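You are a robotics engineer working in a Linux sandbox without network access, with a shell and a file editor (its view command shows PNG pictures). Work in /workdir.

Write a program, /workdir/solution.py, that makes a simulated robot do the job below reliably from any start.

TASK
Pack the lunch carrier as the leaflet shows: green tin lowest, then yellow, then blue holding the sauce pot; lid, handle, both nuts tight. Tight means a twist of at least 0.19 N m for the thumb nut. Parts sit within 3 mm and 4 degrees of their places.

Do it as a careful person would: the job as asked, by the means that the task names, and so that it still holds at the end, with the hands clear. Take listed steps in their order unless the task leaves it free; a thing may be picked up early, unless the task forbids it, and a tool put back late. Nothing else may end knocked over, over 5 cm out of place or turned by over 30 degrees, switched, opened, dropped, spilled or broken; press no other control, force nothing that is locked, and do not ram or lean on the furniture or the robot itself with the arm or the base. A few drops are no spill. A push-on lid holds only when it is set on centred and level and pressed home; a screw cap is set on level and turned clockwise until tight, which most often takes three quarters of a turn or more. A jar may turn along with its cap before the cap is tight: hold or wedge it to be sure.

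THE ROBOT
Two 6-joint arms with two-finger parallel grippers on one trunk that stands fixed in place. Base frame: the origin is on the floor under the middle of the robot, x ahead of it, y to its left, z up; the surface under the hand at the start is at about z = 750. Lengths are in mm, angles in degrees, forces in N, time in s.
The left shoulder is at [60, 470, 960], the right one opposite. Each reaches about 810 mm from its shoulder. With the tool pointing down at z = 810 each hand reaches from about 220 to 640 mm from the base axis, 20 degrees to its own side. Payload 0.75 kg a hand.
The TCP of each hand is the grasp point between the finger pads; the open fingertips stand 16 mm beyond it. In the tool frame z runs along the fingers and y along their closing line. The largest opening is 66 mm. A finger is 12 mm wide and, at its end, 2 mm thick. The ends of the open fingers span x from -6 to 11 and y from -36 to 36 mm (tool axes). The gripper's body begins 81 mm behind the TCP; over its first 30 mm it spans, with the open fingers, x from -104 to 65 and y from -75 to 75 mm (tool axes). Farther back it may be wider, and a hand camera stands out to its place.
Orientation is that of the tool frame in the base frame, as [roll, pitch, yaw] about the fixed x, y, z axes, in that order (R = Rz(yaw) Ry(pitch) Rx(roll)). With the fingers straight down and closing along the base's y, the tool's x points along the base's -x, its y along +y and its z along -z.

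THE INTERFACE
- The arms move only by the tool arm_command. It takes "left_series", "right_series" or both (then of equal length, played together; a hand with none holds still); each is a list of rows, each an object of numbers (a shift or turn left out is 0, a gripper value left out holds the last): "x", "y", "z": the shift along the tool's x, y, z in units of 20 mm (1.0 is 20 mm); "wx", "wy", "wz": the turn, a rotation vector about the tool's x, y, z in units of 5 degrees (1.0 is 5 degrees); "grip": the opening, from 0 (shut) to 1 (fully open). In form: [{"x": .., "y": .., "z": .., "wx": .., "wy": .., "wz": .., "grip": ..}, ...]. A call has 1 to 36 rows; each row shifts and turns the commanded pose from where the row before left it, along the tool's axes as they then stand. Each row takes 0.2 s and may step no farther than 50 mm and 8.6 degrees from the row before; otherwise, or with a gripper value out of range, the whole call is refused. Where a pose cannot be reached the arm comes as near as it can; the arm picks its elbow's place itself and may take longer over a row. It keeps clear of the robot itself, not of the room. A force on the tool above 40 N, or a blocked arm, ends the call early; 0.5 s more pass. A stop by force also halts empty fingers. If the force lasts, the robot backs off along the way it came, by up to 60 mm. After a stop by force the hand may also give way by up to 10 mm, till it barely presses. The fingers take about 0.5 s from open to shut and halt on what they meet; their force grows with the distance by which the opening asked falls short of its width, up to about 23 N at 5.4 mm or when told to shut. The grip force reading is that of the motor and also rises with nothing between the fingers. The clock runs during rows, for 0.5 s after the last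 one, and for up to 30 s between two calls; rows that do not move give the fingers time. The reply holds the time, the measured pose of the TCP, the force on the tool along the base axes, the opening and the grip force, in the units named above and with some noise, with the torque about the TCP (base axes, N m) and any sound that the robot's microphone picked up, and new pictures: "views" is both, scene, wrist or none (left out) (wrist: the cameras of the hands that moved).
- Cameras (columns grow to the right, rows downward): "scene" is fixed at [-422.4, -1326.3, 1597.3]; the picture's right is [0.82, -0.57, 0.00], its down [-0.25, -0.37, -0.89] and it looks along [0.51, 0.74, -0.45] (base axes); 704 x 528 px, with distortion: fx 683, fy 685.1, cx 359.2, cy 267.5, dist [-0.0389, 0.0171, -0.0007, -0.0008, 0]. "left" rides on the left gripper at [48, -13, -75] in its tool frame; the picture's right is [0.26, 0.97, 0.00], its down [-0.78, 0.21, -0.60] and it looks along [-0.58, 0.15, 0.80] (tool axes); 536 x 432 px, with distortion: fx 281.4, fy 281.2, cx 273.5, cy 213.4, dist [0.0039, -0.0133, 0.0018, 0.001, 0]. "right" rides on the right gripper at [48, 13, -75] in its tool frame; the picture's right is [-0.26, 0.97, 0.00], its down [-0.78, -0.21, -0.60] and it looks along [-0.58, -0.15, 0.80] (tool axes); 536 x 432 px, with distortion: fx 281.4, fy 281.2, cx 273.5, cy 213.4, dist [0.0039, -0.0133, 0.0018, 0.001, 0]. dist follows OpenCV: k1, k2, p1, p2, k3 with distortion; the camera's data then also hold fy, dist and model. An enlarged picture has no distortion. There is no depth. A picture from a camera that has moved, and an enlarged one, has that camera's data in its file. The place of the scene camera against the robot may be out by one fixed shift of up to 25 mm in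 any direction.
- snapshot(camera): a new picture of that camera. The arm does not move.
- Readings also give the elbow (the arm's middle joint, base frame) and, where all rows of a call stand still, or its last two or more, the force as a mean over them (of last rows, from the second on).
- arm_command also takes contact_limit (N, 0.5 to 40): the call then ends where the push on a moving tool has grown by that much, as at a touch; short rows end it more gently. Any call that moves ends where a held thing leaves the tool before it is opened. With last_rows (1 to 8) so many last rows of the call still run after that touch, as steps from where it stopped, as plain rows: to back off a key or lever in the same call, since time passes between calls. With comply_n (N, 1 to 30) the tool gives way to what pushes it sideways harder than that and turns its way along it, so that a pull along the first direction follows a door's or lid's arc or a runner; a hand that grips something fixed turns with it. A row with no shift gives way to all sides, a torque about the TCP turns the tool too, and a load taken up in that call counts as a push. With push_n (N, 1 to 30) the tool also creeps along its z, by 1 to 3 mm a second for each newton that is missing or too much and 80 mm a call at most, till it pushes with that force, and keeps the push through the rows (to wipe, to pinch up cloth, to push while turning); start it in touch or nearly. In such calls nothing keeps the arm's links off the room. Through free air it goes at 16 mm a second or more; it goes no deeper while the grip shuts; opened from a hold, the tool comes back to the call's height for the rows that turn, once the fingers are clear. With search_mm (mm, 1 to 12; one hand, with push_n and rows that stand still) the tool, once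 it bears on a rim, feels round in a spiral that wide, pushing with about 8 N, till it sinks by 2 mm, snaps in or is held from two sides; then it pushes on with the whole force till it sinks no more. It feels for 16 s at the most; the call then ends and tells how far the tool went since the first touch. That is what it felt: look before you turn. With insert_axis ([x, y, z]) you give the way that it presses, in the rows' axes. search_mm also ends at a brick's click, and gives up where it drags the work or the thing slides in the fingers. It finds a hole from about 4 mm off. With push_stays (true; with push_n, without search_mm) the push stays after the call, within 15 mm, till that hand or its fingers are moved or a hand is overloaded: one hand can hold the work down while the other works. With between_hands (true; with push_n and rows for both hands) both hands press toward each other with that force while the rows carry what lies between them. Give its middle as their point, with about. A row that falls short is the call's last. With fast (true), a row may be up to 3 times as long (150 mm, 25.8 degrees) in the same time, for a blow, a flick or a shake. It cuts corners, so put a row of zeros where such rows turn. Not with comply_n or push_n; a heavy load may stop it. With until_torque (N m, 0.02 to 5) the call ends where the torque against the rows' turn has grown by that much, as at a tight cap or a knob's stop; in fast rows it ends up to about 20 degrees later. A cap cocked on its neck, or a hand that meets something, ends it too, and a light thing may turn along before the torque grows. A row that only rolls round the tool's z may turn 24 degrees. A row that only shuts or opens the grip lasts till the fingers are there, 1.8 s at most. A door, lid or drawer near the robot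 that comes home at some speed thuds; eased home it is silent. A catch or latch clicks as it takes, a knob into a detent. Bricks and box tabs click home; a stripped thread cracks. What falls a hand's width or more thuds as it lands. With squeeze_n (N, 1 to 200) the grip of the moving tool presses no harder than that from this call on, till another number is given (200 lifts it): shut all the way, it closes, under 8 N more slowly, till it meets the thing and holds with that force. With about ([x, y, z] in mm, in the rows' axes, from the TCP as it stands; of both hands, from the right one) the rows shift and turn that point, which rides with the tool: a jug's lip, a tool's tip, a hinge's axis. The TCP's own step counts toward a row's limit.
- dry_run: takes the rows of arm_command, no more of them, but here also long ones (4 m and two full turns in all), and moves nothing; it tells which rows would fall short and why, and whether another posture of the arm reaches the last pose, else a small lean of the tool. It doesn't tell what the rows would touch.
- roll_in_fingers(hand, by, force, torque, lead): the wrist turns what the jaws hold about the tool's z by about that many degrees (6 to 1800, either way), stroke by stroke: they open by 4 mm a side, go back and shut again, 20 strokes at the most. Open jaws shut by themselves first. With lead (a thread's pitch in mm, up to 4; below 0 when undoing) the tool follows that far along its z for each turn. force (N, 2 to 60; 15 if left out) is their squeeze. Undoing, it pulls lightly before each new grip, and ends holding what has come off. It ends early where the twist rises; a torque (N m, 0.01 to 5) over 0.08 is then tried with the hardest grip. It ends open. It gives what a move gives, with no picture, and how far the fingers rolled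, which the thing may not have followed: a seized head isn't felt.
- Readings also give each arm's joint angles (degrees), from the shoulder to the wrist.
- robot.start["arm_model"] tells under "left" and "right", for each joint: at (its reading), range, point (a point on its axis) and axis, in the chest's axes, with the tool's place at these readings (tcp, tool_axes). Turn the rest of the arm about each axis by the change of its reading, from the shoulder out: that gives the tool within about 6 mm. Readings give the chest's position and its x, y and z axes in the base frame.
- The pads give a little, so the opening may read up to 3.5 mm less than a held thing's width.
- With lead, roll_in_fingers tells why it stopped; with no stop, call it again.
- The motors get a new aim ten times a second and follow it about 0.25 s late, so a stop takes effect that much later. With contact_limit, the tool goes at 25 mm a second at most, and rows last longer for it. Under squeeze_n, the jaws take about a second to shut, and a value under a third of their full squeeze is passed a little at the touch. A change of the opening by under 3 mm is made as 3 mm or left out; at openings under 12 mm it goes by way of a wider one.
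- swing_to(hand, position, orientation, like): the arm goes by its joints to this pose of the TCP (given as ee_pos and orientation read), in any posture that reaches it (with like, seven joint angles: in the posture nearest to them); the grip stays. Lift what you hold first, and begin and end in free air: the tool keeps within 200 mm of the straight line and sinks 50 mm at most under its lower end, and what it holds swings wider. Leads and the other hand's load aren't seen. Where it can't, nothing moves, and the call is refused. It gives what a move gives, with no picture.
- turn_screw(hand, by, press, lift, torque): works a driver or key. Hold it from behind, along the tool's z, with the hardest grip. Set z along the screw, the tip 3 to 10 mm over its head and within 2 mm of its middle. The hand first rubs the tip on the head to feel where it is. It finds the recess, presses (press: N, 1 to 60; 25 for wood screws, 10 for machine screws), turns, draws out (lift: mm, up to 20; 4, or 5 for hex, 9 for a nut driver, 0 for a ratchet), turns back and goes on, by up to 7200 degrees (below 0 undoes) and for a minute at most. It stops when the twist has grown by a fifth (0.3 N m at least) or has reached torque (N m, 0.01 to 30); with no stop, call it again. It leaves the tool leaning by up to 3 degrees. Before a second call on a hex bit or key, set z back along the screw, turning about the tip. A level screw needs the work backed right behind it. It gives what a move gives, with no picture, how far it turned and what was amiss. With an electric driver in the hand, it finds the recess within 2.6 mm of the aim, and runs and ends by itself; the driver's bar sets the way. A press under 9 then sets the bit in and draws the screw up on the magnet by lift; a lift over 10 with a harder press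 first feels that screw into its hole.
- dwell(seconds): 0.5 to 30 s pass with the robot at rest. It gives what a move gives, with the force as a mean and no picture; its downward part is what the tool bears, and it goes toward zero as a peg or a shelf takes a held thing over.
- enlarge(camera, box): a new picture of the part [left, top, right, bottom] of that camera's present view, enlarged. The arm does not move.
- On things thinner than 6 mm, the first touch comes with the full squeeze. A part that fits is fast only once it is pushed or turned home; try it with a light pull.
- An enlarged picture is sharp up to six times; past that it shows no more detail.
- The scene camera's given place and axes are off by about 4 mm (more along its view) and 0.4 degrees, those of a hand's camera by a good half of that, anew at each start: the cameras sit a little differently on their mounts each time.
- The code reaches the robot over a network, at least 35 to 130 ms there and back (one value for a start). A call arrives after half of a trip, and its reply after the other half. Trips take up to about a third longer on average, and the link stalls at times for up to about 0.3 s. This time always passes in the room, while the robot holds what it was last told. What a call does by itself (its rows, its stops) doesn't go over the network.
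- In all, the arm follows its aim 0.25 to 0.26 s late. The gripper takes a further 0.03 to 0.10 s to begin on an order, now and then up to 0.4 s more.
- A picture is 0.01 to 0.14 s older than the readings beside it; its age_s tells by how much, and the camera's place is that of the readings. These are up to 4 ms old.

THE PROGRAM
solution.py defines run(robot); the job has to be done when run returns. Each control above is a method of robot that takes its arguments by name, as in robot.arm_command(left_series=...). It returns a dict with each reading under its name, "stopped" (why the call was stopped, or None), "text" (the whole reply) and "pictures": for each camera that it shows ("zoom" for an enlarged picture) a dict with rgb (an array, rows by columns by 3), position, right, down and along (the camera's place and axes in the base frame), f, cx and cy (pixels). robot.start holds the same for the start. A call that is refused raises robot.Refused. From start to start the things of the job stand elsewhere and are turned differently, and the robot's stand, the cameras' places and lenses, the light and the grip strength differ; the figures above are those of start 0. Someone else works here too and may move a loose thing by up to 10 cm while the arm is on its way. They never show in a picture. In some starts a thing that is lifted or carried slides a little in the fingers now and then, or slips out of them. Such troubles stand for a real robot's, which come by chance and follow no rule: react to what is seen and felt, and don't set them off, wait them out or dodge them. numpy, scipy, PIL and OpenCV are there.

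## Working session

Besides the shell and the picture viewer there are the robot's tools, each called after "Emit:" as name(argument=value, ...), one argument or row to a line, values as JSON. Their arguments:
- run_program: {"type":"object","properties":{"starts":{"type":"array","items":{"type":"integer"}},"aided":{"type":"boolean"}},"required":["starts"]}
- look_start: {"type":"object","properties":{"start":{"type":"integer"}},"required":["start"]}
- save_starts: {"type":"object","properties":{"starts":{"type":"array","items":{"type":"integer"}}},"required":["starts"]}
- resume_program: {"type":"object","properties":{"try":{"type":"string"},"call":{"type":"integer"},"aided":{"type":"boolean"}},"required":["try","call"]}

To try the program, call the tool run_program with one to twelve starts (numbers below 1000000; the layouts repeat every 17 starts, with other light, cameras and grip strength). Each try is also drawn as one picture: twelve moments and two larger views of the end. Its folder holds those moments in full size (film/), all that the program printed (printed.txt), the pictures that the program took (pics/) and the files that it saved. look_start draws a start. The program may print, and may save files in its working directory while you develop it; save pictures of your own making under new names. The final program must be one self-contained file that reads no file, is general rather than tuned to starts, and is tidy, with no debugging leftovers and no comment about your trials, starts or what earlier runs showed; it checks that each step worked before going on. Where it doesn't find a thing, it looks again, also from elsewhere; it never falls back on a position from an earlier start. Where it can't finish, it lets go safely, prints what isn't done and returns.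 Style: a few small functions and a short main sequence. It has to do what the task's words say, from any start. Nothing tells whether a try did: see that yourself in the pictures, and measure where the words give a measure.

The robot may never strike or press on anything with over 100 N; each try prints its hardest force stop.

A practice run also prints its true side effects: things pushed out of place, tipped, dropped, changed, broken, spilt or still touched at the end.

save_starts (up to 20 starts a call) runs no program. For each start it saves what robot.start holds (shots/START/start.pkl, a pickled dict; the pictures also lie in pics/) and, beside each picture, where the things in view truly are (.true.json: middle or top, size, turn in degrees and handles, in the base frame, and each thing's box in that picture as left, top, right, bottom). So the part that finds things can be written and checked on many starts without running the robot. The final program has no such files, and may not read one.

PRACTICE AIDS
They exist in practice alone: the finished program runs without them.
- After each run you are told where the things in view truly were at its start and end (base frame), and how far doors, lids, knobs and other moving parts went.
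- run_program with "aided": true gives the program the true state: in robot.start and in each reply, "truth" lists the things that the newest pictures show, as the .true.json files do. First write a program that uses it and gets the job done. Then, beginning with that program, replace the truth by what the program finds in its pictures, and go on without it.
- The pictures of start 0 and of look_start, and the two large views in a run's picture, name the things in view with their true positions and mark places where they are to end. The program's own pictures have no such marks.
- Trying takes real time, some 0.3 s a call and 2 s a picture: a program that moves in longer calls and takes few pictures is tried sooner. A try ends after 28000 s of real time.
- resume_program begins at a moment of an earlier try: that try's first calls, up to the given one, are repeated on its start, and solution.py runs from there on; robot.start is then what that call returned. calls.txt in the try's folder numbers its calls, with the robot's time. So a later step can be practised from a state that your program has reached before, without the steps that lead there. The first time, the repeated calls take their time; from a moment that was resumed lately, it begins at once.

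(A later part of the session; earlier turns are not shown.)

```bash
cd /workdir; cat src/d_*.py src/e_*.py src/f_*.py
```

```text
# ------------------------------------------------------------------------------ the arms

UPPER, BEND, FORE, HAND = 305.85, 11.23, 300, 199.7
LOWEST = np.array([-100, -70, 20, -165, 15, -172])
HIGHEST = np.array([100, 66, 150, 165, 122, 172])
LAG = np.array([0.1, 0.9, 0.3, 0.06, 0.1, 0.08])  # by which friction holds each joint back
OPEN = 66
PAD = np.array([3, 0, 8])  # middle of the fingertips
DIP = np.eye(6)[1]  # a degree at the shoulder, downward
ARM_DOUBT = [2, 2, 2, 3, 3, 3,  # joint zeros
             0.01, 1, 1, 1, 1, 1,  # sag of the joints under weight
             8, 8, 8, 1, 1, 1,  # seat of the arm on the trunk
             2, 2, 2, 0.3, 0.3, 0.3]  # seat of the camera on the hand


class Arm:
    def __init__(self, robot, side, belief):
        self.robot, self.side, self.belief = robot, side, belief
        self.sign = 1 if side == "right" else -1
        self.shoulder = np.array([60, -470 * self.sign, 960])
        self.errors = belief.unknowns(ARM_DOUBT)
        self.other, self.load, self.opening, self.sights = None, None, OPEN, 0
        self.read(robot.start)
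        self.restart()
        self.mount = inv(self.reading) @ camera_pose(robot.start["pictures"][side])
        self.gaze = swung(self.mount, self.mount[:3, 2], -self.mount[:3, 3], self.mount[:3, 3])

    def read(self, reply):
        roll, pitch, yaw = reply[self.side + "_orientation"]
        self.reading = pose(reply[self.side + "_ee_pos"], yaw * Z)
        self.reading = self.reading @ pose(turn=pitch * Y) @ pose(turn=roll * X)
        self.posture = list(reply[self.side + "_joint angles"])
        coarse, fine = np.delete(self.posture, 2), self.solve(self.reading)
        self.q = fine if abs(fine - coarse).max() < 2 else coarse
        self.width = reply[self.side + "_grip_width"]

    def restart(self):
        """Take it that the robot now aims at the pose that it reads."""
        self.aim, self.goal = self.reading, self.q
        self.way, self.bias, self.wobble = np.zeros(6), np.zeros(6), None

    def links(self, q):
        """The frames at the six joints; the last one is the tool."""
        s = self.sign
        steps = [pose(self.shoulder, s * q[0] * Z), pose(turn=(q[1] + BEND) * Y),
                 pose(UPPER * Z, (q[2] - BEND) * Y), pose(FORE * Z, s * q[3] * Z),
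                 pose(turn=q[4] * Y), pose(HAND * Z, s * q[5] * Z)]
        return list(accumulate(steps, np.matmul))

    def solve(self, T):
        """Joint angles for a tool pose; out of reach the arm comes out straight."""
        x, y, z = wrist = T[:3, 3] - HAND * T[:3, 2] - self.shoulder
        elbow = np.arccos(min(1, (wrist @ wrist - UPPER ** 2 - FORE ** 2) / (2 * UPPER * FORE)))
        lean = np.arctan2(np.hypot(x, y), z)
        lean -= np.arctan2(FORE * np.sin(elbow), UPPER + FORE * np.cos(elbow))
        yaw, lean, elbow = np.degrees([np.arctan2(y, x), lean, elbow])
        R = (pose(turn=yaw * Z) @ pose(turn=(lean + elbow) * Y)).T @ T
        a, b, c = np.degrees(np.arctan2([R[1, 2], np.hypot(*R[:2, 2]), R[2, 1]],
                                        [R[0, 2], R[2, 2], -R[2, 0]]))
        s = self.sign
        return np.array([s * yaw, lean - BEND, elbow + BEND, s * a, b, s * c])

    def slack(self, q):
        """By how much the joints truly stand beyond their readings."""
        x, links = self.belief.x[self.errors], np.array(self.links(q))
        axes = links[range(6), :3, [2, 1, 1, 2, 1, 2]]
        weight = apply(links[5], (-15, 0, -110)) - links[:, :3, 3]
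        lever = axes[:, 1] * weight[:, 0] - axes[:, 0] * weight[:, 1]
        return x[:6] + x[6:12] * lever / [500, 500, 300, 90, 90, 15]

    def seat(self):
        return nudged(pose(self.shoulder), self.belief.x[self.errors[12:18]]) @ pose(-self.shoulder)

    def tool(self, q):
        """Where the tool truly is at these joint readings."""
        return self.seat() @ self.links(q + self.slack(q))[5]

    def joints(self, T):
        """The joint readings at which the tool is truly at T, or None out of reach."""
        q = self.solve(inv(self.seat()) @ T)
        if q[2] < LOWEST[2] - 2:
            return None
        q = q - self.slack(q - self.slack(q))
        return q if (q > LOWEST).all() and (q < HIGHEST).all() else None

    def place(self, reading):
        """Where something that rides on the hand truly is now, given where it is read."""
        q, offset = self.q, inv(self.links(self.q)[5]) @ reading
        return Guess(lambda: self.tool(q) @ offset, self.errors[:18])

    @property
    def where(self):
        return self.place(self.reading)

    def camera(self, picture):
        """Where a picture was taken.  All from one halt share the same small extra error."""
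        self.wobble = self.wobble or self.belief.near(pose(), np.repeat([0.3, 0.05], 3))
        seat = Guess(lambda: nudged(pose(), self.belief.x[self.errors[18:]]), self.errors[18:])
        return self.place(camera_pose(picture)) @ seat @ self.wobble

    def bodies(self, q, opening):
        tool = self.tool(q)
        load = [(self.load.shape, tool @ self.load.local())] if self.load else []
        return [(hand_shape(round(opening)), tool), (FOREARM, self.links(q)[2]), *load]

    def call(self, name, **arguments):
        reply = getattr(self.robot, name)(**arguments)
        self.read(reply)
        self.other.read(reply)
        return reply

    def send(self, rows, **options):
        for first in range(0, len(rows), 36):
            series = {self.side + "_series": rows[first:first + 36]}
            reply = self.call("arm_command", **series, **options)
            if "torque grew" in str(reply["stopped"]):
                self.aim, self.goal = self.reading, self.q
                return
            if reply["stopped"] or "out of reach" in reply["text"]:
                self.restart()
                raise Trouble(f"the {self.side} arm stopped: {reply['stopped'] or 'out of reach'}")

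    def follow(self, path, learn=1, **options):
        """Go through joint angles, a row each, aiming ahead by what friction takes.

        A share (learn) of what is still missing at the end is made up for from then on.
        """
        rows = []
        for q in path:
            self.way = np.where(abs(q - self.goal) > 0.02, np.sign(q - self.goal), self.way)
            start, self.goal = self.aim, q
            step = six(inv(start) @ self.links(q + LAG * self.way + self.bias)[5])
            count = int(max(norm(step[:3]) / 48, norm(step[3:]) / 8.4)) + 1
            for i in range(count):
                aim = nudged(start, step * (i + 1) / count)
                row = six(inv(self.aim) @ aim) / [20, 20, 20, 5, 5, 5]
                rows.append(dict(zip(("x", "y", "z", "wx", "wy", "wz"), row.tolist())))
                self.aim = aim
        self.wobble = None
        self.send(rows + [{}], **options)
        if norm(self.reading[:3, 3] - self.links(self.goal)[5][:3, 3]) > 30:
            self.restart()
            self.realign()
            raise Trouble(f"the {self.side} hand is held up")
        self.bias = np.clip(self.bias + learn * (self.goal - self.q), -3, 3)

    def ease(self, step):
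        """Turn some joints on a little, while friction holds the others where they are."""
        self.goal, self.bias = self.q, self.bias + self.goal - self.q
        self.follow(np.linspace(self.q, self.q + step, int(abs(step).max() / 0.3) + 2)[1:], 0)

    def sway(self, shifts):
        """The steps of the wrist's joints that move the tool sideways by these shifts."""
        J = [(self.links(self.goal + step)[5] - self.links(self.goal)[5])[:2, 3]
             for step in np.diag([0, 0, 0, 1, 1, 0])]
        return shifts @ np.linalg.pinv(J)

    def roll(self, to, step=0, learn=0, **options):
        """Turn about the pads to a wrist angle, counted clockwise, with a step of other joints.

        The rolling shakes those free of friction, so they aim ahead only if they are to move.
        """
        end = np.r_[self.goal[:5], self.sign * to] + step
        path = np.linspace(self.goal, end, int(abs(end - self.goal).max() / 8) + 2)
        pads = np.array([self.links(q)[5][:2, 0] * PAD[0] for q in path])
        self.way = np.sign(end - self.goal)
        self.follow((path + self.sway(pads[0] - pads))[1:], learn, **options)

    def realign(self):
        """In free air: give the robot its aim outright, as one summed up from rows drifts."""
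        (a, _, _), (b, _, _), (c, d, e) = self.aim[:3, :3]
        angles = np.degrees(np.arctan2([d, -c, b], [e, np.hypot(a, b), a]))
        with suppress(self.robot.Refused):
            self.call("swing_to", hand=self.side, position=self.aim[:3, 3].tolist(),
                      orientation=angles.tolist(), like=self.posture)

    def line(self, start, end, stride):
        """Joint angles along a straight line of the tool."""
        step = six(inv(start) @ end)
        count = int(max(norm(step[:3]), 3 * norm(step[3:])) / stride) + 1
        path = [self.joints(nudged(start, step * (i + 1) / count)) for i in range(count)]
        if any(q is None for q in path):
            raise Trouble(f"out of the {self.side} arm's reach")
        return path

    def glide(self, T, stride=6, **options):
        self.follow(self.line(self.tool(self.goal), T, stride), **options)

    def grip(self, opening, **options):
        if opening != self.opening:
            self.opening = opening
            self.send([{"grip": opening / OPEN}], **options)

    def holds_load(self):
        return 0.5 < self.width / GRIP_WIDTH[self.load.shape] < 3

    def check_load(self):
        if self.load and not self.holds_load():
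            raise Lost(self.load)


# ------------------------------------------------------------------------------ pictures

FAIR, CERTAIN = 0.5, 0.64  # share of its edges that shows a thing where it is expected, or anywhere
Fit = namedtuple("Fit", "T spread share count")


def camera_pose(picture):
    T = pose(picture["position"])
    u, _, v = np.linalg.svd(np.c_[picture["right"], picture["down"], picture["along"]])
    T[:3, :3] = u @ v
    return T


def sample(image, pixels):
    return cv2.remap(image, pixels.astype(np.float32), None, cv2.INTER_LINEAR)


def slopes_of(rgb, blur):
    image = cv2.GaussianBlur(16 * np.sqrt(rgb.astype(np.float32) + 8), (0, 0), blur)
    return [cv2.Sobel(image, -1, dx, 1 - dx, scale=blur / 3.2) for dx in (1, 0)]


def grain_of(rgb, blur):
    """The direction of edges as a doubled angle, of a length up to 1 for clear edges."""
    gx, gy = slopes_of(rgb, blur)
    grain = np.dstack([(gx * gx - gy * gy).sum(2), (2 * gx * gy).sum(2)])
    return grain / (norm(grain, axis=2, keepdims=True) + 15 ** 2)


def doubled(directions):
    x, y = directions.T
    return np.c_[x * x - y * y, 2 * x * y]


def balance(normals):
    """Weights about 1 by which all directions count alike, lest one long edge pass for a shape."""
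    weights = (normals @ inv(normals.T @ normals + np.eye(2)) * normals).sum(1)
    return weights / weights.mean()


def stencil(pixels, values):
    """A template to slide over an image of two channels, and where its corner lies."""
    pixels = np.round(pixels).astype(int)
    x, y = (pixels - pixels.min(0)).T
    template = np.zeros((y.max() + 1, x.max() + 1, 2), np.float32)
    np.add.at(template, (y, x), values / len(x))
    return template, pixels.min(0)


class View:
    """An undistorted picture, where it was taken, and the bodies that may be in the way.

    The riders are such bodies that move with the thing looked for, given in its frame.
    """

    def __init__(self, picture, where, bodies, riders=()):
        self.rgb, self.where, self.bodies, self.riders = picture["rgb"], where, bodies, riders
        self.f, self.centre = picture["f"], np.array([picture["cx"], picture["cy"]])
        self.size, self.T = np.array(self.rgb.shape[1::-1]), where()
        self.slopes = {blur: slopes_of(self.rgb, blur) for blur in (1, 1.6)}

    def project(self, points):
        local = apply(inv(self.T), points)
        return self.centre + self.f * local[..., :2] / np.maximum(local[..., 2:], 1)

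    def ray(self, pixel):
        return self.T[:3, :3] @ np.r_[pixel - self.centre, self.f]

    def shows(self, points, own=()):
        pixels = self.project(points)
        inside = ((pixels > 3) & (pixels < self.size - 4)).all(1)
        riders = [(shape, T @ local) for _, T in own for shape, local in self.riders]
        return inside & in_sight(points, self.T[:3, 3], self.bodies + riders, own)

    def outline(self, shape, T, seen=None):
        """The edge points of a shape that show, their pixels and their normals there."""
        points, directions = shape.edges(apply(inv(T), self.T[:3, 3]))
        seen = self.shows(apply(T, points), [(shape, T)]) if seen is None else seen
        if seen.sum() < 30:
            raise Trouble("out of sight")
        pixels = self.project(apply(T, points[seen]))
        along = unit(self.project(apply(T, (points + directions / 10)[seen])) - pixels)
        return seen, points[seen], pixels, along[:, ::-1] * (-1, 1)

    def match(self, pixels, normals, reach):
        """How far along each normal the nearest clear edge lies, and how sure that is."""
        steps = np.arange(-reach - 1, reach + 1.1, 0.5)
        across = pixels[:, None] + steps[:, None] * normals[:, None]
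        gx, gy = (sample(g, across) for g in self.slopes[1 if reach < 5 else 1.6])
        nx, ny = normals[:, None, :1], normals[:, None, 1:]
        slope, askew = norm(gx * nx + gy * ny, axis=2), norm(gy * nx - gx * ny, axis=2)
        before, here, after = slope[:, :-2], slope[:, 1:-1], slope[:, 2:]
        sure = (here >= before) & (here > after) & (here > 7) & (here > 1.8 * askew[:, 1:-1])
        sure = sure * here / (here + 25)
        best = range(len(pixels)), (sure * np.exp(-(1.5 * steps[1:-1] / reach) ** 2)).argmax(1)
        bend = np.minimum((before - 2 * here + after)[best], -1e-6)
        fine = np.clip((before - after)[best] / bend, -1, 1) / 4
        return steps[best[1] + 1] + fine, sure[best]

    def search(self, shape, poses, reach):
        """Slide each pose over the picture by up to reach (mm); the best fitting come first."""
        def slid(T):
            _, _, pixels, normals = self.outline(shape, T)
            template, (x, y) = stencil(pixels / 2, doubled(normals) * balance(normals)[:, None])
            rows, columns = np.add(template.shape[:2], 2 * reach)
            scores = cv2.matchTemplate(grain[y:y + rows, x:x + columns], template, cv2.TM_CCORR)
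            _, score, _, best = cv2.minMaxLoc(scores)
            old, new = pixels.mean(0), pixels.mean(0) + 2 * np.subtract(best, reach)
            return score, swung(T, self.ray(old), self.ray(new), eye)

        eye = self.T[:3, 3]
        reach = int(reach * self.f / norm(poses[0][:3, 3] - eye) / 2) + 1
        grain = np.pad(grain_of(cv2.pyrDown(self.rgb), 1.2), [(reach,) * 2] * 2 + [(0, 0)])
        return [T for _, T in sorted(attempts(slid, poses), key=lambda item: -item[0])]

    def fit(self, shape, start):
        """Draw a pose onto the edges in the picture.

        The share of edges found is marked down if they leave some direction of the pose open.
        """
        T, seen, prior = start, None, np.diag(np.repeat([30.0, 8.0], 3) ** -2)
        for turn, reach in enumerate((10, 8, 6, 4, 3, 3, 2, 2)):
            seen, points, pixels, normals = self.outline(shape, T, seen if turn % 3 else None)
            miss, sure = self.match(pixels, normals, reach)
            local = inv(self.T) @ T
            pull = np.c_[self.f * normals, ((self.centre - pixels) * normals).sum(1)]
            pull = pull / apply(local, points)[:, 2:] @ local[:3, :3]
            J, step = np.c_[pull, np.radians(np.cross(points, pull))], np.zeros(6)
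            for width in (0.6, 0.6, 0.3, 0.3, 0.3):
                weight = sure * (2 / reach / (1 + ((miss - J @ step) / reach / width) ** 2)) ** 2
                spread = inv(J.T * weight @ J + prior)
                step = spread @ (J.T * weight @ miss + prior @ six(inv(T) @ start))
            T = nudged(T, step)
        found = (sure > 0) & (abs(miss - J @ step) < 1)
        worst = eigvalsh(J.T * found @ J + 10 * prior, J.T @ J + 10 * prior)[0]
        return Fit(T, spread, min(found.mean(), 0.41 + 0.75 * worst), len(miss))

    def find(self, shape, poses, reach, tries, least):
        """The best fit near any of the poses, if at least that share of its edges is found."""
        def merit(fit):
            return (fit.share - 0.4) * fit.count

        starts, fits = self.search(shape, poses, reach)[:tries] + poses[:1], []
        for _ in range(2):
            fits = sorted([*fits, *attempts(lambda T: self.fit(shape, T), starts)], key=merit)[-1:]
            starts = [fit.T for fit in fits]
        return next((fit for fit in fits if fit.share > least), None)

    def misfit(self, thing, fit):
        """How far the guess of a thing's pose is from a fit in this picture, in standard errors."""
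        depth = np.r_[0.18 / thing.shape.size * apply(inv(fit.T), self.T[:3, 3]), 0, 0, 0]
        spread = (2 * fit.spread + np.outer(depth, depth)) * max(1, 0.8 / fit.share) ** 6
        spread += np.diag(np.repeat([0.1, 0.15], 3) ** 2)
        scale, seen = inv(np.linalg.cholesky(spread)), inv(fit.T) @ self.T
        camera, where = self.where, thing.where
        return (lambda: scale @ six(seen @ inv(camera()) @ where())), (camera @ where).index


def in_sight(points, eye, bodies, own=()):
    """Which points no body hides from the eye; own bodies are those they lie on."""
    clear, middle = np.ones(len(points), bool), points.mean(0)
    size, ray = norm(points - middle, axis=1).max(), middle - eye
    for grow, group in ((-0.25, own), (1.5, bodies)):
        for shape, T in group:
            off = apply(T, shape.middle) - eye
            if norm(off - ray * np.clip(off @ ray / (ray @ ray), 0, 1)) < size + shape.size:
                clear &= ~shape.hides(apply(inv(T), points), apply(inv(T), eye), grow)
    return clear


def share_in_view(camera, subject, bodies, own=()):
    """How much of the edges of a subject (shape and pose) a hand's camera would see."""
    (shape, T), eye = subject, camera[:3, 3]
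    points = apply(T, shape.edges(apply(inv(T), eye))[0][::5])
    x, y, z = apply(inv(camera), points).T
    return np.mean((abs(x) < 0.85 * z) & (abs(y) < 0.7 * z) & in_sight(points, eye, bodies, own))


# ---------------------------------------------------------------- the workplace as a whole

CLEAR = 18  # kept from everything on the way
SPARE = 4  # kept from other things by the fingers at work
LIFT = 50  # from where the hand takes a last look and comes straight down
ANYWHERE = (15,) * 6  # doubts about a pose, in shift and turn
ON_BOARD = (15, 15, 0.3, 0.15, 0.15, 15)
ON_RODS = (0.6, 0.6, 0.4, 0.25, 0.25, 0.6)
REST = np.array([5, -12, 100, 0, 75, 0])


class Lost(Trouble):
    """A thing is not where it should be."""

    def __init__(self, thing):
        super().__init__(f"lost the {thing.name}")
        self.thing = thing


class Thing:
    def __init__(self, name, shape, hue=None):
        self.name, self.shape, self.hue = name, shape, hue
        self.local = self.holder = None  # its pose, and the hand or thing that it rides with
        self.flat = self.fast = False  # whether it lies flat on the board, or sits in its place
        self.sights = {}  # since it last moved: the share of its edges seen from each halt
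        self.turned = 0  # of a nut, down its thread

    @property
    def where(self):
        return self.holder.where @ self.local if self.holder else self.local


class World:
    def __init__(self, robot):
        self.robot, self.belief, self.dice = robot, Belief(), np.random.default_rng(0)
        self.arms = left, right = [Arm(robot, side, self.belief) for side in ("left", "right")]
        left.other, right.other = right, left
        self.board, self.frame = Thing("board", BOARD), Thing("frame", FRAME)
        self.parts = [Thing("green tin", TIN, 135), Thing("yellow tin", TIN, 45),
                      Thing("blue tin", TIN, 215), Thing("sauce pot", POT, 0), Thing("lid", LID),
                      Thing("handle", HANDLE), Thing("nut", NUT, 42), Thing("nut", NUT, 42)]
        self.things, self.site, self.setbacks = [self.frame, *self.parts], None, 0

    def put(self, thing, T, holder=None, doubt=ANYWHERE):
        """From now on the thing is about at T, and rides with its holder."""
        thing.local = self.belief.near(inv(holder.where()) @ T if holder else T, doubt)
        thing.holder, thing.flat, thing.fast, thing.sights = holder, False, False, {}

    def fasten(self, part, seat):
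        self.put(part, self.base(part).where() @ seat, self.base(part), ON_RODS)
        part.fast = True

    def loosen_frame(self):
        """The frame may have been pushed along the board."""
        self.put(self.frame, laid(FRAME, self.frame.where()), doubt=ON_BOARD)

    def missing(self, shape=None):
        return [t for t in self.things if not t.local and shape in (None, t.shape)]

    def loose(self):
        return [thing for thing in self.things if thing.local and not thing.holder]

    def stacked(self):
        return [thing for thing in self.parts if isinstance(thing.holder, Thing)]

    def base(self, part):
        """What a part is fitted to."""
        return self.parts[2] if part.shape is POT else self.frame

    def mark(self, thing):
        """What a thing is best seen by: itself, or the frame by the top tin or the lid on it."""
        tops = [part for part in self.parts if part.fast and part.shape in (TIN, LID)]
        return tops[-1] if tops and thing is self.frame else thing

    def riders(self, thing):
        """The things that move along with a thing."""
        rigid = thing and (thing.fast or thing is self.frame)
        return [other for other in (self.frame, *self.stacked()) if rigid and other is not thing]

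    def hollow(self, thing):
        """What does not hide a thing, though it may be all round it."""
        return [self.base(thing)] if thing and thing.shape is POT else []

    @contextmanager
    def imagining(self, gone):
        """Plan for a while as if some things were not there."""
        things, self.things = self.things, [t for t in self.things if t not in gone]
        try:
            yield
        finally:
            self.things = things

    def nearer_arm(self, point):
        return min(self.arms, key=lambda arm: norm(apply(arm.seat(), arm.shoulder) - point))

    def board_pose(self):
        return self.board.where() if self.board.local else pose((440, 0, BOARD_TOP))

    def bodies(self, *without):
        """The shapes and poses of all things and arms but the given ones."""
        known = [t for t in self.things if t.local and t not in without]
        arms = [arm.bodies(arm.q, arm.width)[:2] for arm in self.arms if arm not in without]
        return sum(arms, [(thing.shape, thing.where()) for thing in known])

    def cloud(self, *without):
        skins = [apply(T, shape.skin) for shape, T in self.bodies(*without)]
        return np.vstack([np.zeros((0, 3)), *skins])

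    def clearance(self, bodies, cloud, fingertips=True):
        """How far bodies are from a cloud, the table, the trunk and what is behind the board."""
        points = np.vstack([apply(T, shape.skin) for shape, T in bodies])
        points = points[fingertips | (norm(points - bodies[0][1][:3, 3], axis=1) > 45)]
        x, y, z = apply(inv(self.board_pose()), points).T
        behind = x - BOARD_HALF[0] - 0.4 * z
        leaflet = np.max([abs(y) - 200, 20 - behind, z - 250], axis=0)
        trunk = np.maximum(points[:, 0] - 205, points[:, 2] - 835)
        room = np.min([z, leaflet, 100 - behind, trunk])
        return min(room, *(shape.gap(T, cloud) for shape, T in bodies))


def sweep(arm, start, end):
    """Joint angles from one posture to another that keep what the hand holds upright."""
    count = int(abs((end - start) / [3, 3, 4, 6, 6, 6]).max()) + 1
    path = list(np.linspace(start, end, count + 1)[1:])
    if arm.load:
        ups = np.linspace(arm.links(start)[5][2, :3], arm.links(end)[5][2, :3], count + 1)[1:]
        for i, up in enumerate(ups):
            *_, wrist, tool = arm.links(path[i])
            path[i] = arm.solve(swung(tool, tool[:3, :3] @ up, Z, wrist[:3, 3]))
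    return path


def lifted(arm, q, height):
    """The posture with the hand higher, and drawn in where the arm is too short for that."""
    T = raised(arm.links(q)[5], height)
    wrist = T[:3, 3] - HAND * T[:3, 2] - arm.shoulder
    T = pose(-unit(wrist) * max(0, norm(wrist) - 602)) @ T
    return np.clip(arm.solve(T), LOWEST, HIGHEST) if height else q


def ways(world, arm, goal):
    """Ever longer lists of postures to go by: rising, crossing over and coming down."""
    for middle in ([], [REST]):
        for height in (0, 90, 130, 150, 175, 220, 280, 340, 400)[5 if world.missing() else 0:]:
            up, down = (lifted(arm, q, max(0, BOARD_TOP + height - arm.links(q)[5][2, 3]))
                        for q in (arm.goal, goal))
            if not (middle and arm.load):
                yield [arm.goal, up, *middle, down, goal]


def route(world, arm, goal):
    """The first clear way to a posture, or else the clearest that will do, or None.

    Right above its two ends, a way may be as narrow as it is at those ends.
    """
    cloud = world.cloud(arm, arm.load)

    def gap(q):
        bodies = arm.bodies(q, arm.width)
        return world.clearance(bodies, cloud), apply(bodies[0][1], [60 * X, -60 * X])[:, :2]

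    def margin(q):
        room, place = gap(q)
        return room - min(CLEAR, *(r - 2 + abs(place - p).max() / 6 for r, p in ends))

    ends, best, least = [gap(arm.goal), gap(goal)], None, -6
    for stops in ways(world, arm, goal) if ends[1][0] > least else []:
        path = [q for a, b in zip(stops, stops[1:]) for q in [*sweep(arm, a, b), b] if a is not b]
        smooth = abs(np.diff([arm.goal, *path], axis=0)).max() < 25
        if smooth and abs(np.clip(path, LOWEST, HIGHEST) - path).max() < 2:
            margins = list(takewhile(lambda m: m > least, map(margin, path)))
            if len(margins) == len(path):
                best, least = path, min(margins)
        if least > 0:
            break
    return best


def travel(world, arm, goal):
    path = route(world, arm, goal)
    if path is None:
        raise Trouble(f"no clear way for the {arm.side} arm")
    arm.follow(path)


def park(world, arm):
    """Take an arm out of the way, after the other one if that bars its own way."""
    if abs(arm.goal - REST).max() > 3:
        path = route(world, arm, REST)
        if path:
            arm.follow(path)
        else:
            travel(world, arm.other, REST)
            travel(world, arm, REST)
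        arm.realign()
```

```bash
cd /workdir; cat src/g_*.py src/h_*.py src/i_*.py
```

```text
# ------------------------------------------------------------------------------- looking

FINEST = 3  # pixels to the mm


def face(world, arm, centre, subjects, heights, distances, merit=lambda q, eye: 0):
    """Bring a hand's camera to where it sees much of the subjects (thing and pose) at a centre.

    heights is the range of angles above the table; merit may favour some postures or places.
    """
    cloud, bodies = world.cloud(arm), world.bodies(arm, *(thing for thing, _ in subjects))
    cloud = np.r_[cloud, cloud[cloud[:, 2] > BOARD_TOP + 200] - 120 * Z]  # a hand may come down
    subjects, choices = [(thing.shape, T) for thing, T in subjects], []
    low, high = np.transpose([(0, 360), heights, (0, 360), distances])
    for bearing, height, roll, distance in world.dice.uniform(low, high, (3000, 4)):
        camera = pose(centre, bearing * Z) @ pose(turn=(90 + height) * Y)
        camera = camera @ pose(-distance * Z, roll * Z)
        q = arm.joints(camera @ inv(arm.gaze))
        if q is None or q[2] < 32 or q[4] < 25 or world.clearance(arm.bodies(q, OPEN), cloud) < 40:
            continue
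        others = bodies + arm.bodies(q, OPEN)[:1]
        shows = sum(np.log(share_in_view(camera, s, others, subjects) + 0.01) for s in subjects)
        choices.append((shows + merit(q, camera[:3, 3]) - abs(q - arm.goal).max() / 500, q))
        if len(choices) == 70:
            break
    for _, q in sorted(choices, key=lambda choice: -choice[0])[:8]:
        path = route(world, arm, q)
        if path:
            arm.follow(path + [q])
            return arm.grip(OPEN)
    raise Trouble(f"the {arm.side} hand finds no place to look from")


def snap(world, arm, thing=None, T=None, margin=0):
    """A picture from a hand: the whole view, or enlarged on the thing if it were at T."""
    lens = world.robot.start["pictures"][arm.side]
    size = np.array(lens["rgb"].shape[1::-1])
    corner, zoom = np.zeros(2), 1
    if thing:
        local = apply(inv(arm.where() @ arm.mount) @ T, thing.shape.skin)
        scale = lens["f"] / np.maximum(local[:, 2:], 30)
        pixels = np.clip((lens["cx"], lens["cy"]) + scale * local[:, :2], 0, size)
        zoom = (size / (np.ptp(pixels, axis=0) + 2 * margin * scale.mean())).min()
        zoom = np.clip(min(zoom, FINEST / scale.mean()), 1, 6)
        corner = np.clip((pixels.min(0) + pixels.max(0) - size / zoom) / 2, 0, size - size / zoom)
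    box = np.round([*corner, *(corner + size / zoom)]).tolist()
    picture = world.robot.enlarge(camera=arm.side, box=box)["pictures"]["zoom"]
    riders = world.riders(thing)
    return View(picture, arm.camera(picture), world.bodies(thing, *riders, *world.hollow(thing)),
                [(rider.shape, inv(thing.where()) @ rider.where()) for rider in riders])


def note(world, arm, thing, view, fit):
    """Take in a sighting.  One that disagrees with those before must be clear to be believed."""
    body = world.frame if thing.fast else thing
    if not (thing.local and world.belief.accept(*view.misfit(thing, fit))):
        weak = fit.share < min(CERTAIN, max(body.sights.values(), default=0))
        if weak and thing.local or thing is not world.mark(body):
            return False
        world.put(body, fit.T @ inv(thing.local()) if thing.fast else fit.T, body.holder)
        world.belief.accept(*view.misfit(thing, fit))
    if not body.holder and not body.flat:
        where = body.where
        body.flat = world.belief.accept(
            lambda: (where()[2, [0, 1, 3]] - (0, 0, BOARD_TOP)) / (0.001, 0.001, 0.15),
            where.index, surprise=25)
    body.sights.setdefault(arm.wobble, fit.share)
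    arm.sights += 1
    return True


def look(world, arm, thing, reach=12):
    """Look for a thing within some mm of where it should be; tells whether it was seen."""
    T, shape = thing.where(), thing.shape
    turns = 5 * np.array([0 * Z, X, -X, Y, -Y] + [Z, -Z] * (not shape.small))
    poses = [T @ pose(shape.middle, turn) @ pose(-shape.middle) for turn in turns]
    view = snap(world, arm, thing, T, reach)
    fit = view.find(shape, [*poses, righted(shape, T)], reach, 2, FAIR)
    return bool(fit) and note(world, arm, thing, view, fit)


def measure(world, arm, part):
    """Look at a part and its base anew from two sides at least, until the sightings agree."""
    def apart(_, eye):
        side = unit((eye - centre) * (1, 1, 0))
        shut_in = arm.sign * side[1] > -0.3  # behind the other arm
        return 2.5 * min([0.85] + [norm(np.cross(side, s)) for s in sides[-2:]]) - 20 * shut_in

    mark, centre, sides = world.mark(world.frame), apply(part.where(), part.shape.middle), []
    others = [thing for thing in (world.base(part), part) if thing is not mark]
    heights = (42, 65) if world.hollow(part) else (20, 55)
    world.loosen_frame()
    if not part.fast:
        world.put(part, part.where(), part.holder)
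    if part is arm.other.load and part.shape.small:
        look(world, arm.other, part)
        look(world, arm.other, mark)
    for _ in range(6):
        subjects = [(thing, thing.where()) for thing in (mark, *others)]
        face(world, arm, centre - 20 * Z, subjects, heights, (240, 360), apart)
        sides.append(unit(((arm.where() @ arm.gaze)[:3, 3] - centre) * (1, 1, 0)))
        for thing in others if look(world, arm, mark) else []:
            look(world, arm, thing)
        arm.other.check_load()
        unsure = [t for t in (world.frame, part) if not t.fast and len(t.sights) < 2]
        if len(sides) > 1 and not unsure:
            return
    raise Lost(unsure[0])


def review(world, things):
    """See that things still lie where they were."""
    things = sorted(map(world.mark, things), key=lambda thing: thing.where()[1, 3])
    while things:
        group = [t for t in things if t.where()[1, 3] - things[0].where()[1, 3] < 200]
        things, centre = things[len(group):], np.mean([t.where()[:3, 3] for t in group], 0)
        arm = world.nearer_arm(centre)
        park(world, arm.other)
        for _ in range(2):
            if group:
                face(world, arm, centre, [(t, t.where()) for t in group], (50, 90), (340, 430))
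                group = [thing for thing in group if not look(world, arm, thing)]
        if group:
            raise Lost(group[0])


# ------------------------------------------------------------------------------- finding

MAP_CORNER, MAP_SIZE, MAP_STEP = np.array([130, -680]), (680, 320), 2
SEEN_FROM_ABOVE = {
    TIN: (Shape().circle(51, 42), None), LID: (Shape().circle(52, 8), None),
    FRAME: (Shape().circle(56, 5), None),
    HANDLE: (Shape().slab(oblong(-79, 79, 10), 6, 8).circle(4, 8, 68).circle(4, 8, -68), None),
    POT: (Shape().circle(18, 21), -25), NUT: (Shape().circle(13, 10), 50),
}


def top_view(view, height):
    """The picture as a map of the plane at that height over the board; blank where not seen."""
    y, x = np.indices(MAP_SIZE) * MAP_STEP + MAP_CORNER[::-1, None, None]
    view.T = view.where()
    pixels = view.project(np.dstack([x, y, np.full(MAP_SIZE, BOARD_TOP + height)]))
    inside = ((pixels > 0) & (pixels < view.size - 1)).all(2, keepdims=True)
    return np.where(inside, sample(view.rgb, pixels), np.nan)


def slide(image, points, values):
    """The mean agreement of a map with values at points, for each place of their origin."""
    template, corner = stencil(points / MAP_STEP, values)
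    edges = [(-c, c + n - 1) for c, n in zip(corner[::-1], template.shape)]
    image = np.pad(np.nan_to_num(image).astype(np.float32), [*edges, (0, 0)])
    return cv2.matchTemplate(image, template, cv2.TM_CCORR)


def yellow_oblong(images):
    """The pose at which the board's outline best borders on less yellow surroundings."""
    rises = np.array([np.dstack(slopes_of(image, 3)) for image in images])
    rises /= norm(rises, axis=3, keepdims=True) + 30
    rises = np.nansum(rises, 0) / (np.isfinite(rises).sum(0) + 0.5)
    fits = []
    for yaw in np.arange(-15, 15.1, 0.75):
        turn = pose(turn=yaw * Z)
        points, inward = apply(turn, BOARD.skin), apply(turn, np.cross(Z, BOARD.wires[:, 3:6]))
        _, score, _, place = cv2.minMaxLoc(slide(rises, points[:, :2], inward[:, :2]))
        fits.append((score, yaw, place))
    _, yaw, place = max(fits)
    return pose((*(MAP_CORNER + np.multiply(place, MAP_STEP)), BOARD_TOP), yaw * Z)


def find_board(views):
    """A second pass leaves out what is much duller than the board, such as the table's edge."""
    images = [np.maximum(top_view(view, 0) @ (0, 1, -0.8), 0) for view in views]
    x, y = ((yellow_oblong(images)[:2, 3] - MAP_CORNER) / MAP_STEP).astype(int)
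    middles = [np.r_[0, i[max(y - 150, 0):y + 150, max(x - 40, 0):x + 40].flat] for i in images]
    return yellow_oblong([np.maximum(i, 0.65 * np.nanmedian(m)) for i, m in zip(images, middles)])


def tint(rgb):
    """Hue as the angle of a complex number, and strength of colour as its length."""
    return rgb @ np.exp(2j * np.pi / 3 * np.arange(3)) / (rgb.max(-1) + 20)


def hunches(view, shape):
    """Places in a picture that look like the shape from above, the likeliest first."""
    outline, hue = SEEN_FROM_ABOVE[shape]
    image = top_view(view, outline.skin[0, 2])
    grain, scores = grain_of(image, 1.2), 0
    for yaw in range(0, 180, 5 if shape is HANDLE else 180):
        turn = pose(turn=yaw * Z)[:2, :2].T
        normals = -doubled(outline.wires[:, 3:5] @ turn)
        scores = np.maximum(scores, slide(grain, outline.wires[:, :2] @ turn, normals))
    colour = tint(cv2.GaussianBlur(np.nan_to_num(image), (0, 0), 3))
    if shape is not TIN:
        like = 0.5 - abs(colour) if hue is None else np.real(colour * np.exp(-1j * np.radians(hue)))
        scores = scores * np.clip(0.4 + 2 * like, 0, 1)
    peaks = np.argwhere((scores == cv2.dilate(scores, np.ones((21, 21)))) & (scores > 0.25))
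    return [(scores[y, x], np.r_[MAP_CORNER + MAP_STEP * np.array([x, y]), BOARD_TOP])
            for y, x in sorted(peaks, key=lambda peak: -scores[tuple(peak)])]


def attitudes(shape, place):
    """The ways in which a thing may lie at a place."""
    if shape not in (NUT, POT):
        return [pose(place, yaw * Z) for yaw in range(0, 180, 4)]
    turns = [0 * X, 180 * X, *np.vstack([ring(tilt, 0, count=16) for tilt in (20, 38, 55, 90)])]
    return [pose(place + shape.middle, turn) @ pose(-shape.middle) for turn in turns]


def hue_fits(view, thing, T):
    """Whether the thing's paint has its colour: on the lugs and wall of a tin, else all over."""
    if thing.hue is None:
        return True
    points = np.r_[ring(9, 14), ring(13, 9)] if thing.shape is NUT else ring(12, 23)
    if thing.shape is TIN:
        points = np.r_[ring(7.5, 35, ROD_X), ring(7.5, 35, -ROD_X), ring(52, 15), ring(52, 30)]
    points = apply(T, points)
    colours = tint(sample(view.rgb, view.project(points)[None])[0].astype(float))
    colour = colours[view.shows(points, [(thing.shape, T)])].sum()
    return abs(np.angle(colour * np.exp(-1j * np.radians(thing.hue)), deg=True)) < 30


def identify(world, arm, wanted, place):
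    """Look closely at a place for one of the wanted things, all of one shape."""
    shape = wanted[0].shape
    view = snap(world, arm, wanted[0], pose(place), 20)
    fit = view.find(shape, attitudes(shape, place), 20, 8, CERTAIN)
    doubt = 10 + 250 / shape.size + 20 / (1 + arm.sights)
    if fit and abs(apply(fit.T, shape.skin)[:, 2].min() - (BOARD_TOP + TABLE_TOP) / 2) < doubt:
        for thing in wanted:
            if hue_fits(view, thing, fit.T):
                return note(world, arm, thing, view, fit)
    return False


def look_round(world, arm, thing):
    """Look for a large thing far round where it should be, then closely at the likeliest place."""
    T = thing.where()
    for reach, yaws, least in ((120, range(-88, 89, 4), 0), (12, (0, 4, -4), CERTAIN)):
        view = snap(world, arm, thing, T, reach)
        fit = view.find(thing.shape, [T @ pose(turn=yaw * Z) for yaw in yaws], reach, 5, least)
        if not fit:
            return False
        T = fit.T
    return hue_fits(view, thing, T) and note(world, arm, thing, view, fit)


def scan(world, arm, centre, shapes):
    """Look down on a part of the table for missing things of these shapes."""
    face(world, arm, centre, [(world.board, world.board_pose())], (65, 90), (370, 430))
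    view = snap(world, arm)
    check_some(world, arm, 1)
    for shape in shapes:
        view.bodies, tries = world.bodies(), 0
        for score, place in hunches(view, shape) if world.missing(shape) else []:
            beside = abs(apply(inv(world.board_pose()), place)[:2]) - BOARD_HALF
            near = norm(place - centre) < 330 and (beside.max() < 70 or not world.board.local)
            likely = score > (0.3 if shape in (NUT, POT) else 0.45) + 0.03 * tries
            shows = view.shows(place + ring(shape.size / 2, 8)).mean() > 0.8
            if world.missing(shape) and near and likely and shows and tries < 3:
                identify(world, arm, world.missing(shape), place)
                tries += 1
    return view


def search(world, around=None):
    """Scan the board, from ever new places, until all things are found."""
    first = 0 if around is None else apply(inv(world.board_pose()), around)[1]
    for along in [first, *sorted((-330, -120, 120, 330), key=lambda y: abs(y - first))] * 3:
        if not world.missing():
            return
        centre = apply(world.board_pose(), (0, along, 0))
        arm = world.nearer_arm(centre)
        park(world, arm.other)
        scan(world, arm, centre, SEEN_FROM_ABOVE)
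    if world.missing():
        names = ", ".join(thing.name for thing in world.missing())
        for thing in world.loose():
            if world.missing(thing.shape):  # it may have been taken for the missing one
                thing.local = None
        raise Trouble("cannot find: " + names)


def check_some(world, arm, count):
    """Look at some of the large known things in view, to learn how the camera truly stands."""
    camera = arm.where() @ arm.gaze
    ranked = []
    for thing in world.things:
        if thing.local and not thing.shape.small:
            subject = thing.shape, thing.where()
            share = share_in_view(camera, subject, world.bodies(thing))
            ranked.append((share - norm(camera[:3, 3] - subject[1][:3, 3]) / 1500, thing))
    for rank, thing in sorted(ranked, key=lambda item: -item[0])[:count]:
        if rank > 0.45:
            look(world, arm, thing, 12 + 40 / (1 + arm.sights / 3))


def calibrate(world, arm):
    """Look at the things from postures as unlike as can be."""
    large = [thing for thing in world.things if thing.shape in (TIN, LID, FRAME)]
    near = sorted(large, key=lambda thing: norm(thing.where()[:3, 3] - arm.shoulder))[:3]
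    visited = [arm.goal]
    for thing in near + near[1::-1]:
        T = thing.where()
        face(world, arm, apply(T, thing.shape.middle), [(thing, T)], (30, 85), (200, 330),
             lambda q, _: min(norm((q - p) / [60, 60, 80, 60, 50, 120]) for p in visited))
        visited.append(arm.goal)
        check_some(world, arm, 2)
    park(world, arm)


def survey(world):
    """Find the board and all things, and learn the errors of both arms."""
    views = []
    for arm in world.arms:
        park(world, arm)
    for arm in world.arms:
        for y in (340, 110):
            centre = apply(world.board_pose(), (0, -y * arm.sign, 0))
            views.append(scan(world, arm, centre, (TIN, FRAME, LID)))
        park(world, arm)
    world.put(world.board, find_board(views))
    search(world)
    for arm in world.arms:
        park(world, arm.other)
        calibrate(world, arm)
    world.put(world.board, find_board(views))
    world.parts[6:] = sorted(world.parts[6:], key=lambda nut: nut.where()[1, 3])
    return True


# ------------------------------------------------------------------------------ planning

ROD_REACH = 556  # from a shoulder, with the hand upright over the end of a rod
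BARRED = 100  # a cost that rules a choice out
Hold = namedtuple("Hold", "arm grasp worth place roll", defaults=(0, None, None))


@lru_cache(None)
def grasps(shape, leans=(0, 15, 30, 44)):
    """Tool poses in a thing's own frame, the most upright ones first."""
    if shape is TIN:
        bearings = [b for b in range(0, 360, 15) if 40 < b % 180 < 140]
        holds = [pose(turn=b * Z) @ pose((51, 0, 35), 90 * Z) for b in bearings]
    elif shape is FRAME:
        holds = [pose((x, 0, 125), yaw * Z) for x in (ROD_X, -ROD_X) for yaw in (90, 70, 110)]
    elif shape is LID:
        holds = [pose((x, 0, z), yaw * Z) for z, yaw in ((14.5, 0), (20, 90)) for x in (66, -66)]
    elif shape is HANDLE:
        holds = [pose(39.5 * Z, sideways * X) @ pose(-3.5 * Z) for sideways in (0, 30, -30)]
    else:
        holds = [pose((11 if shape is NUT else 20) * Z, yaw * Z) for yaw in range(0, 180, 15)]
    return [hold @ pose(turn=flip * Z) @ pose(turn=turn * Y) @ inv(pose(PAD, 180 * X))
            for lean in leans for turn, hold, flip in product({lean, -lean}, holds, (0, 180))]


def opening_for(shape):
    return GRIP_WIDTH[shape] + {NUT: 9, POT: 14}.get(shape, 20)


def room_for(world, arm, shape, tool, height, cloud):
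    """The room (mm) left to a hand that comes straight down from a height to a pose."""
    hand, room = hand_shape(round(opening_for(shape))), 12
    for h in np.linspace(height, 0, 2 + int(height / 60)):
        q = arm.joints(raised(tool, h))
        if q is None or room < SPARE:
            return 0
        bodies = [(hand, raised(tool, h)), (FOREARM, arm.links(q)[2])]
        stretch = (UPPER + FORE) * (1 - np.cos(np.radians(q[2] - BEND) / 2)) / 3
        room = min(room, stretch, world.clearance(bodies, cloud, False), *q - LOWEST, *HIGHEST - q)
    return room


def all_holds(world, thing):
    """The lid and the handle are held best with the fingers closing straight across them.

    After setbacks, other holds than the best get their chance.
    """
    askew, whim = 20 * (thing.shape in (LID, HANDLE)), max(0, world.setbacks - 1) / 3
    return [Hold(arm, grasp, askew * (abs(grasp[1, 1]) - 1) + whim * world.dice.normal())
            for arm in world.arms for grasp in grasps(thing.shape)]


def usable(world, thing, holds, places, height=LIFT, spare=SPARE):
    """Those of the holds that serve with the thing at any of the places, the best first."""
    cloud, found = world.cloud(thing, *world.arms), []
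    for (arm, grasp, worth, _, old_roll), T in product(holds, places):
        room = room_for(world, arm, thing.shape, T @ grasp, height, cloud)
        if room >= spare:
            roll = arm.solve(T @ grasp)[5]
            twist = 0 if old_roll is None else abs(roll - old_roll)
            worth -= 40 / room + angle(grasp[:3, 2], -Z) / 15 + (twist / 110) ** 2
            found.append(Hold(arm, grasp, worth, T, roll))
    return sorted(found, key=lambda hold: -hold.worth)


def standing(thing):
    """The pose by which to take a thing.

    A small round one that leans rights itself when it is set down.  One that lies on its side has
    to be turned most of the way, and one that is upside down is first laid on its side.
    """
    T = thing.where()
    tilt = angle(T[:3, 2], Z)
    if thing.shape.small and tilt > 135:
        T = swung(T, T[:3, 2], -Z - X / 50, apply(T, thing.shape.middle))
    most = 60 if tilt < 60 else 30 if tilt < 135 else 95
    return righted(thing.shape, T, most * thing.shape.small)


def takes(world, thing):
    """The holds by which a thing can be taken from where it lies, the best first.

    The fingers close across the lean of a small thing, best with the camera seeing its top.
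    A tin is best held on its far side, so that it would not roll off the table if it fell.
    """
    T, holds = standing(thing), []
    lean = (inv(T) @ thing.where())[:2, 2] * thing.shape.small
    for arm, grasp, worth, *_ in all_holds(world, thing):
        eye = unit(raised(grasp @ arm.mount, LIFT)[:3, 3])
        beyond = (thing.shape is TIN) * T[0, :3] @ grasp[:3, 3]
        if abs(grasp[:2, 1] @ lean) < 0.14:
            holds.append(Hold(arm, grasp, worth + 4 * eye[:2] @ lean + beyond / 50))
    return usable(world, thing, holds, [T])


def footprint(shape, poses):
    """The centres and radii of circles that cover the shape at each of the poses."""
    along = np.array([0] if shape.small else [0, -66, -44, -22, 22, 44, 66])
    radii = np.where(along == 0, max(shape.skin[:, 1].max(), 15), 15)
    return poses[..., None, :2, 3] + along[:, None] * poses[..., None, :2, 0], radii


def overlap(shape, poses, other, T):
    """At which poses a shape would be too near another for the fingers."""
    (a, radii), (b, other_radii) = footprint(shape, poses), footprint(other, T)
    gaps = norm(a[..., None, :] - b, axis=-1) - radii[:, None] - other_radii
    return gaps.min((-1, -2)) < 18


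@lru_cache(None)
def board_grid(shape):
    yaws = range(0, 360, 360 if shape.small else 15)
    grid = product(range(-88, 89, 8), range(-400, 401, 16), yaws)
    poses = np.array([pose((x, y, 0), yaw * Z) for x, y, yaw in grid])
    centres, radii = footprint(shape, poses)
    return poses[(abs(centres) + 0.6 * radii[:, None] < BOARD_HALF - (8, 25)).all((1, 2))]


def turns_of(shape, T):
    """A round thing may be set down turned any way."""
    return [T @ pose(turn=yaw * Z) for yaw in range(0, 360, 30 if shape.small else 360)]


def spots(world, thing):
    """Poses for a thing all over the board, and how many other things are in the way of each."""
    poses = world.board_pose() @ board_grid(thing.shape)
    if thing is not world.frame:
        poses = poses[~overlap(thing.shape, poses, FRAME, world.frame.where())]
    others = world.bodies(thing, *world.arms, *world.stacked())
    return poses, sum(overlap(thing.shape, poses, *other) for other in others)


def in_the_way(world, thing, T):
    others = [other for other in world.loose() if other is not thing]
    return [other for other in others if overlap(thing.shape, T, other.shape, other.where())]


def reach(arm, poses):
    return norm(poses[..., :2, 3] - apply(arm.seat(), arm.shoulder)[:2], axis=-1)


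def strain(holds, poses):
    """A cost for how far an arm must lean or stretch to hold a thing at each of the poses."""
    costs = np.full(len(poses), np.inf)
    for arm, grasp, *_ in holds:
        wrists = poses[:, :3] @ grasp @ (0, 0, -HAND, 1) + LIFT * Z
        span = norm(wrists - apply(arm.seat(), arm.shoulder), axis=1)
        cost = angle(grasp[:3, 2], -Z) / 40 + np.maximum(span - 560, 0) / 60 + BARRED * (span > 592)
        costs = np.minimum(costs, cost)
    return costs


def detour(thing, poses):
    """A cost for how far a thing has to be carried and turned."""
    T = thing.where()
    turn = 1 - poses[:, :3, 0] @ T[:3, 0]
    return norm(poses[:, :3, 3] - T[:3, 3], axis=1) / 400 + turn / 2


def cheapest(poses, costs):
    """Poses by rising cost, leaving out those very like one given before."""
    costs = np.array(costs, float)
    while costs.min() < BARRED:
        T = poses[costs.argmin()]
        yield T
        costs[norm(apply(T, 60 * X) - poses[:, :3] @ (60, 0, 0, 1), axis=1) < 22] += 0.5
        costs[(poses == T).all((1, 2))] = np.inf


def moves(world, thing, cost, suits=lambda T: True):
    """Holds that move a thing to spots that suit, cheapest first, each with what lies there."""
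    holds = takes(world, thing)
    poses, crowd = spots(world, thing)
    costs = cost(poses, crowd) + detour(thing, poses) + strain(holds, poses)
    for T in islice(cheapest(poses, costs), 60):
        blockers, turns = in_the_way(world, thing, T), turns_of(thing.shape, T)
        some = holds[::len(holds) * len(turns) // 500 + 1]
        with world.imagining(blockers):
            found = suits(T) and usable(world, thing, some, turns)
        if found:
            yield found[0], blockers


def rods_in_reach(world, poses, spare):
    ends = [poses @ pose(x * X) for x in (ROD_X, -ROD_X)]
    nearer = np.min([[reach(arm, T) for T in ends] for arm in world.arms], 0)
    return nearer.max(0) < ROD_REACH - spare
```

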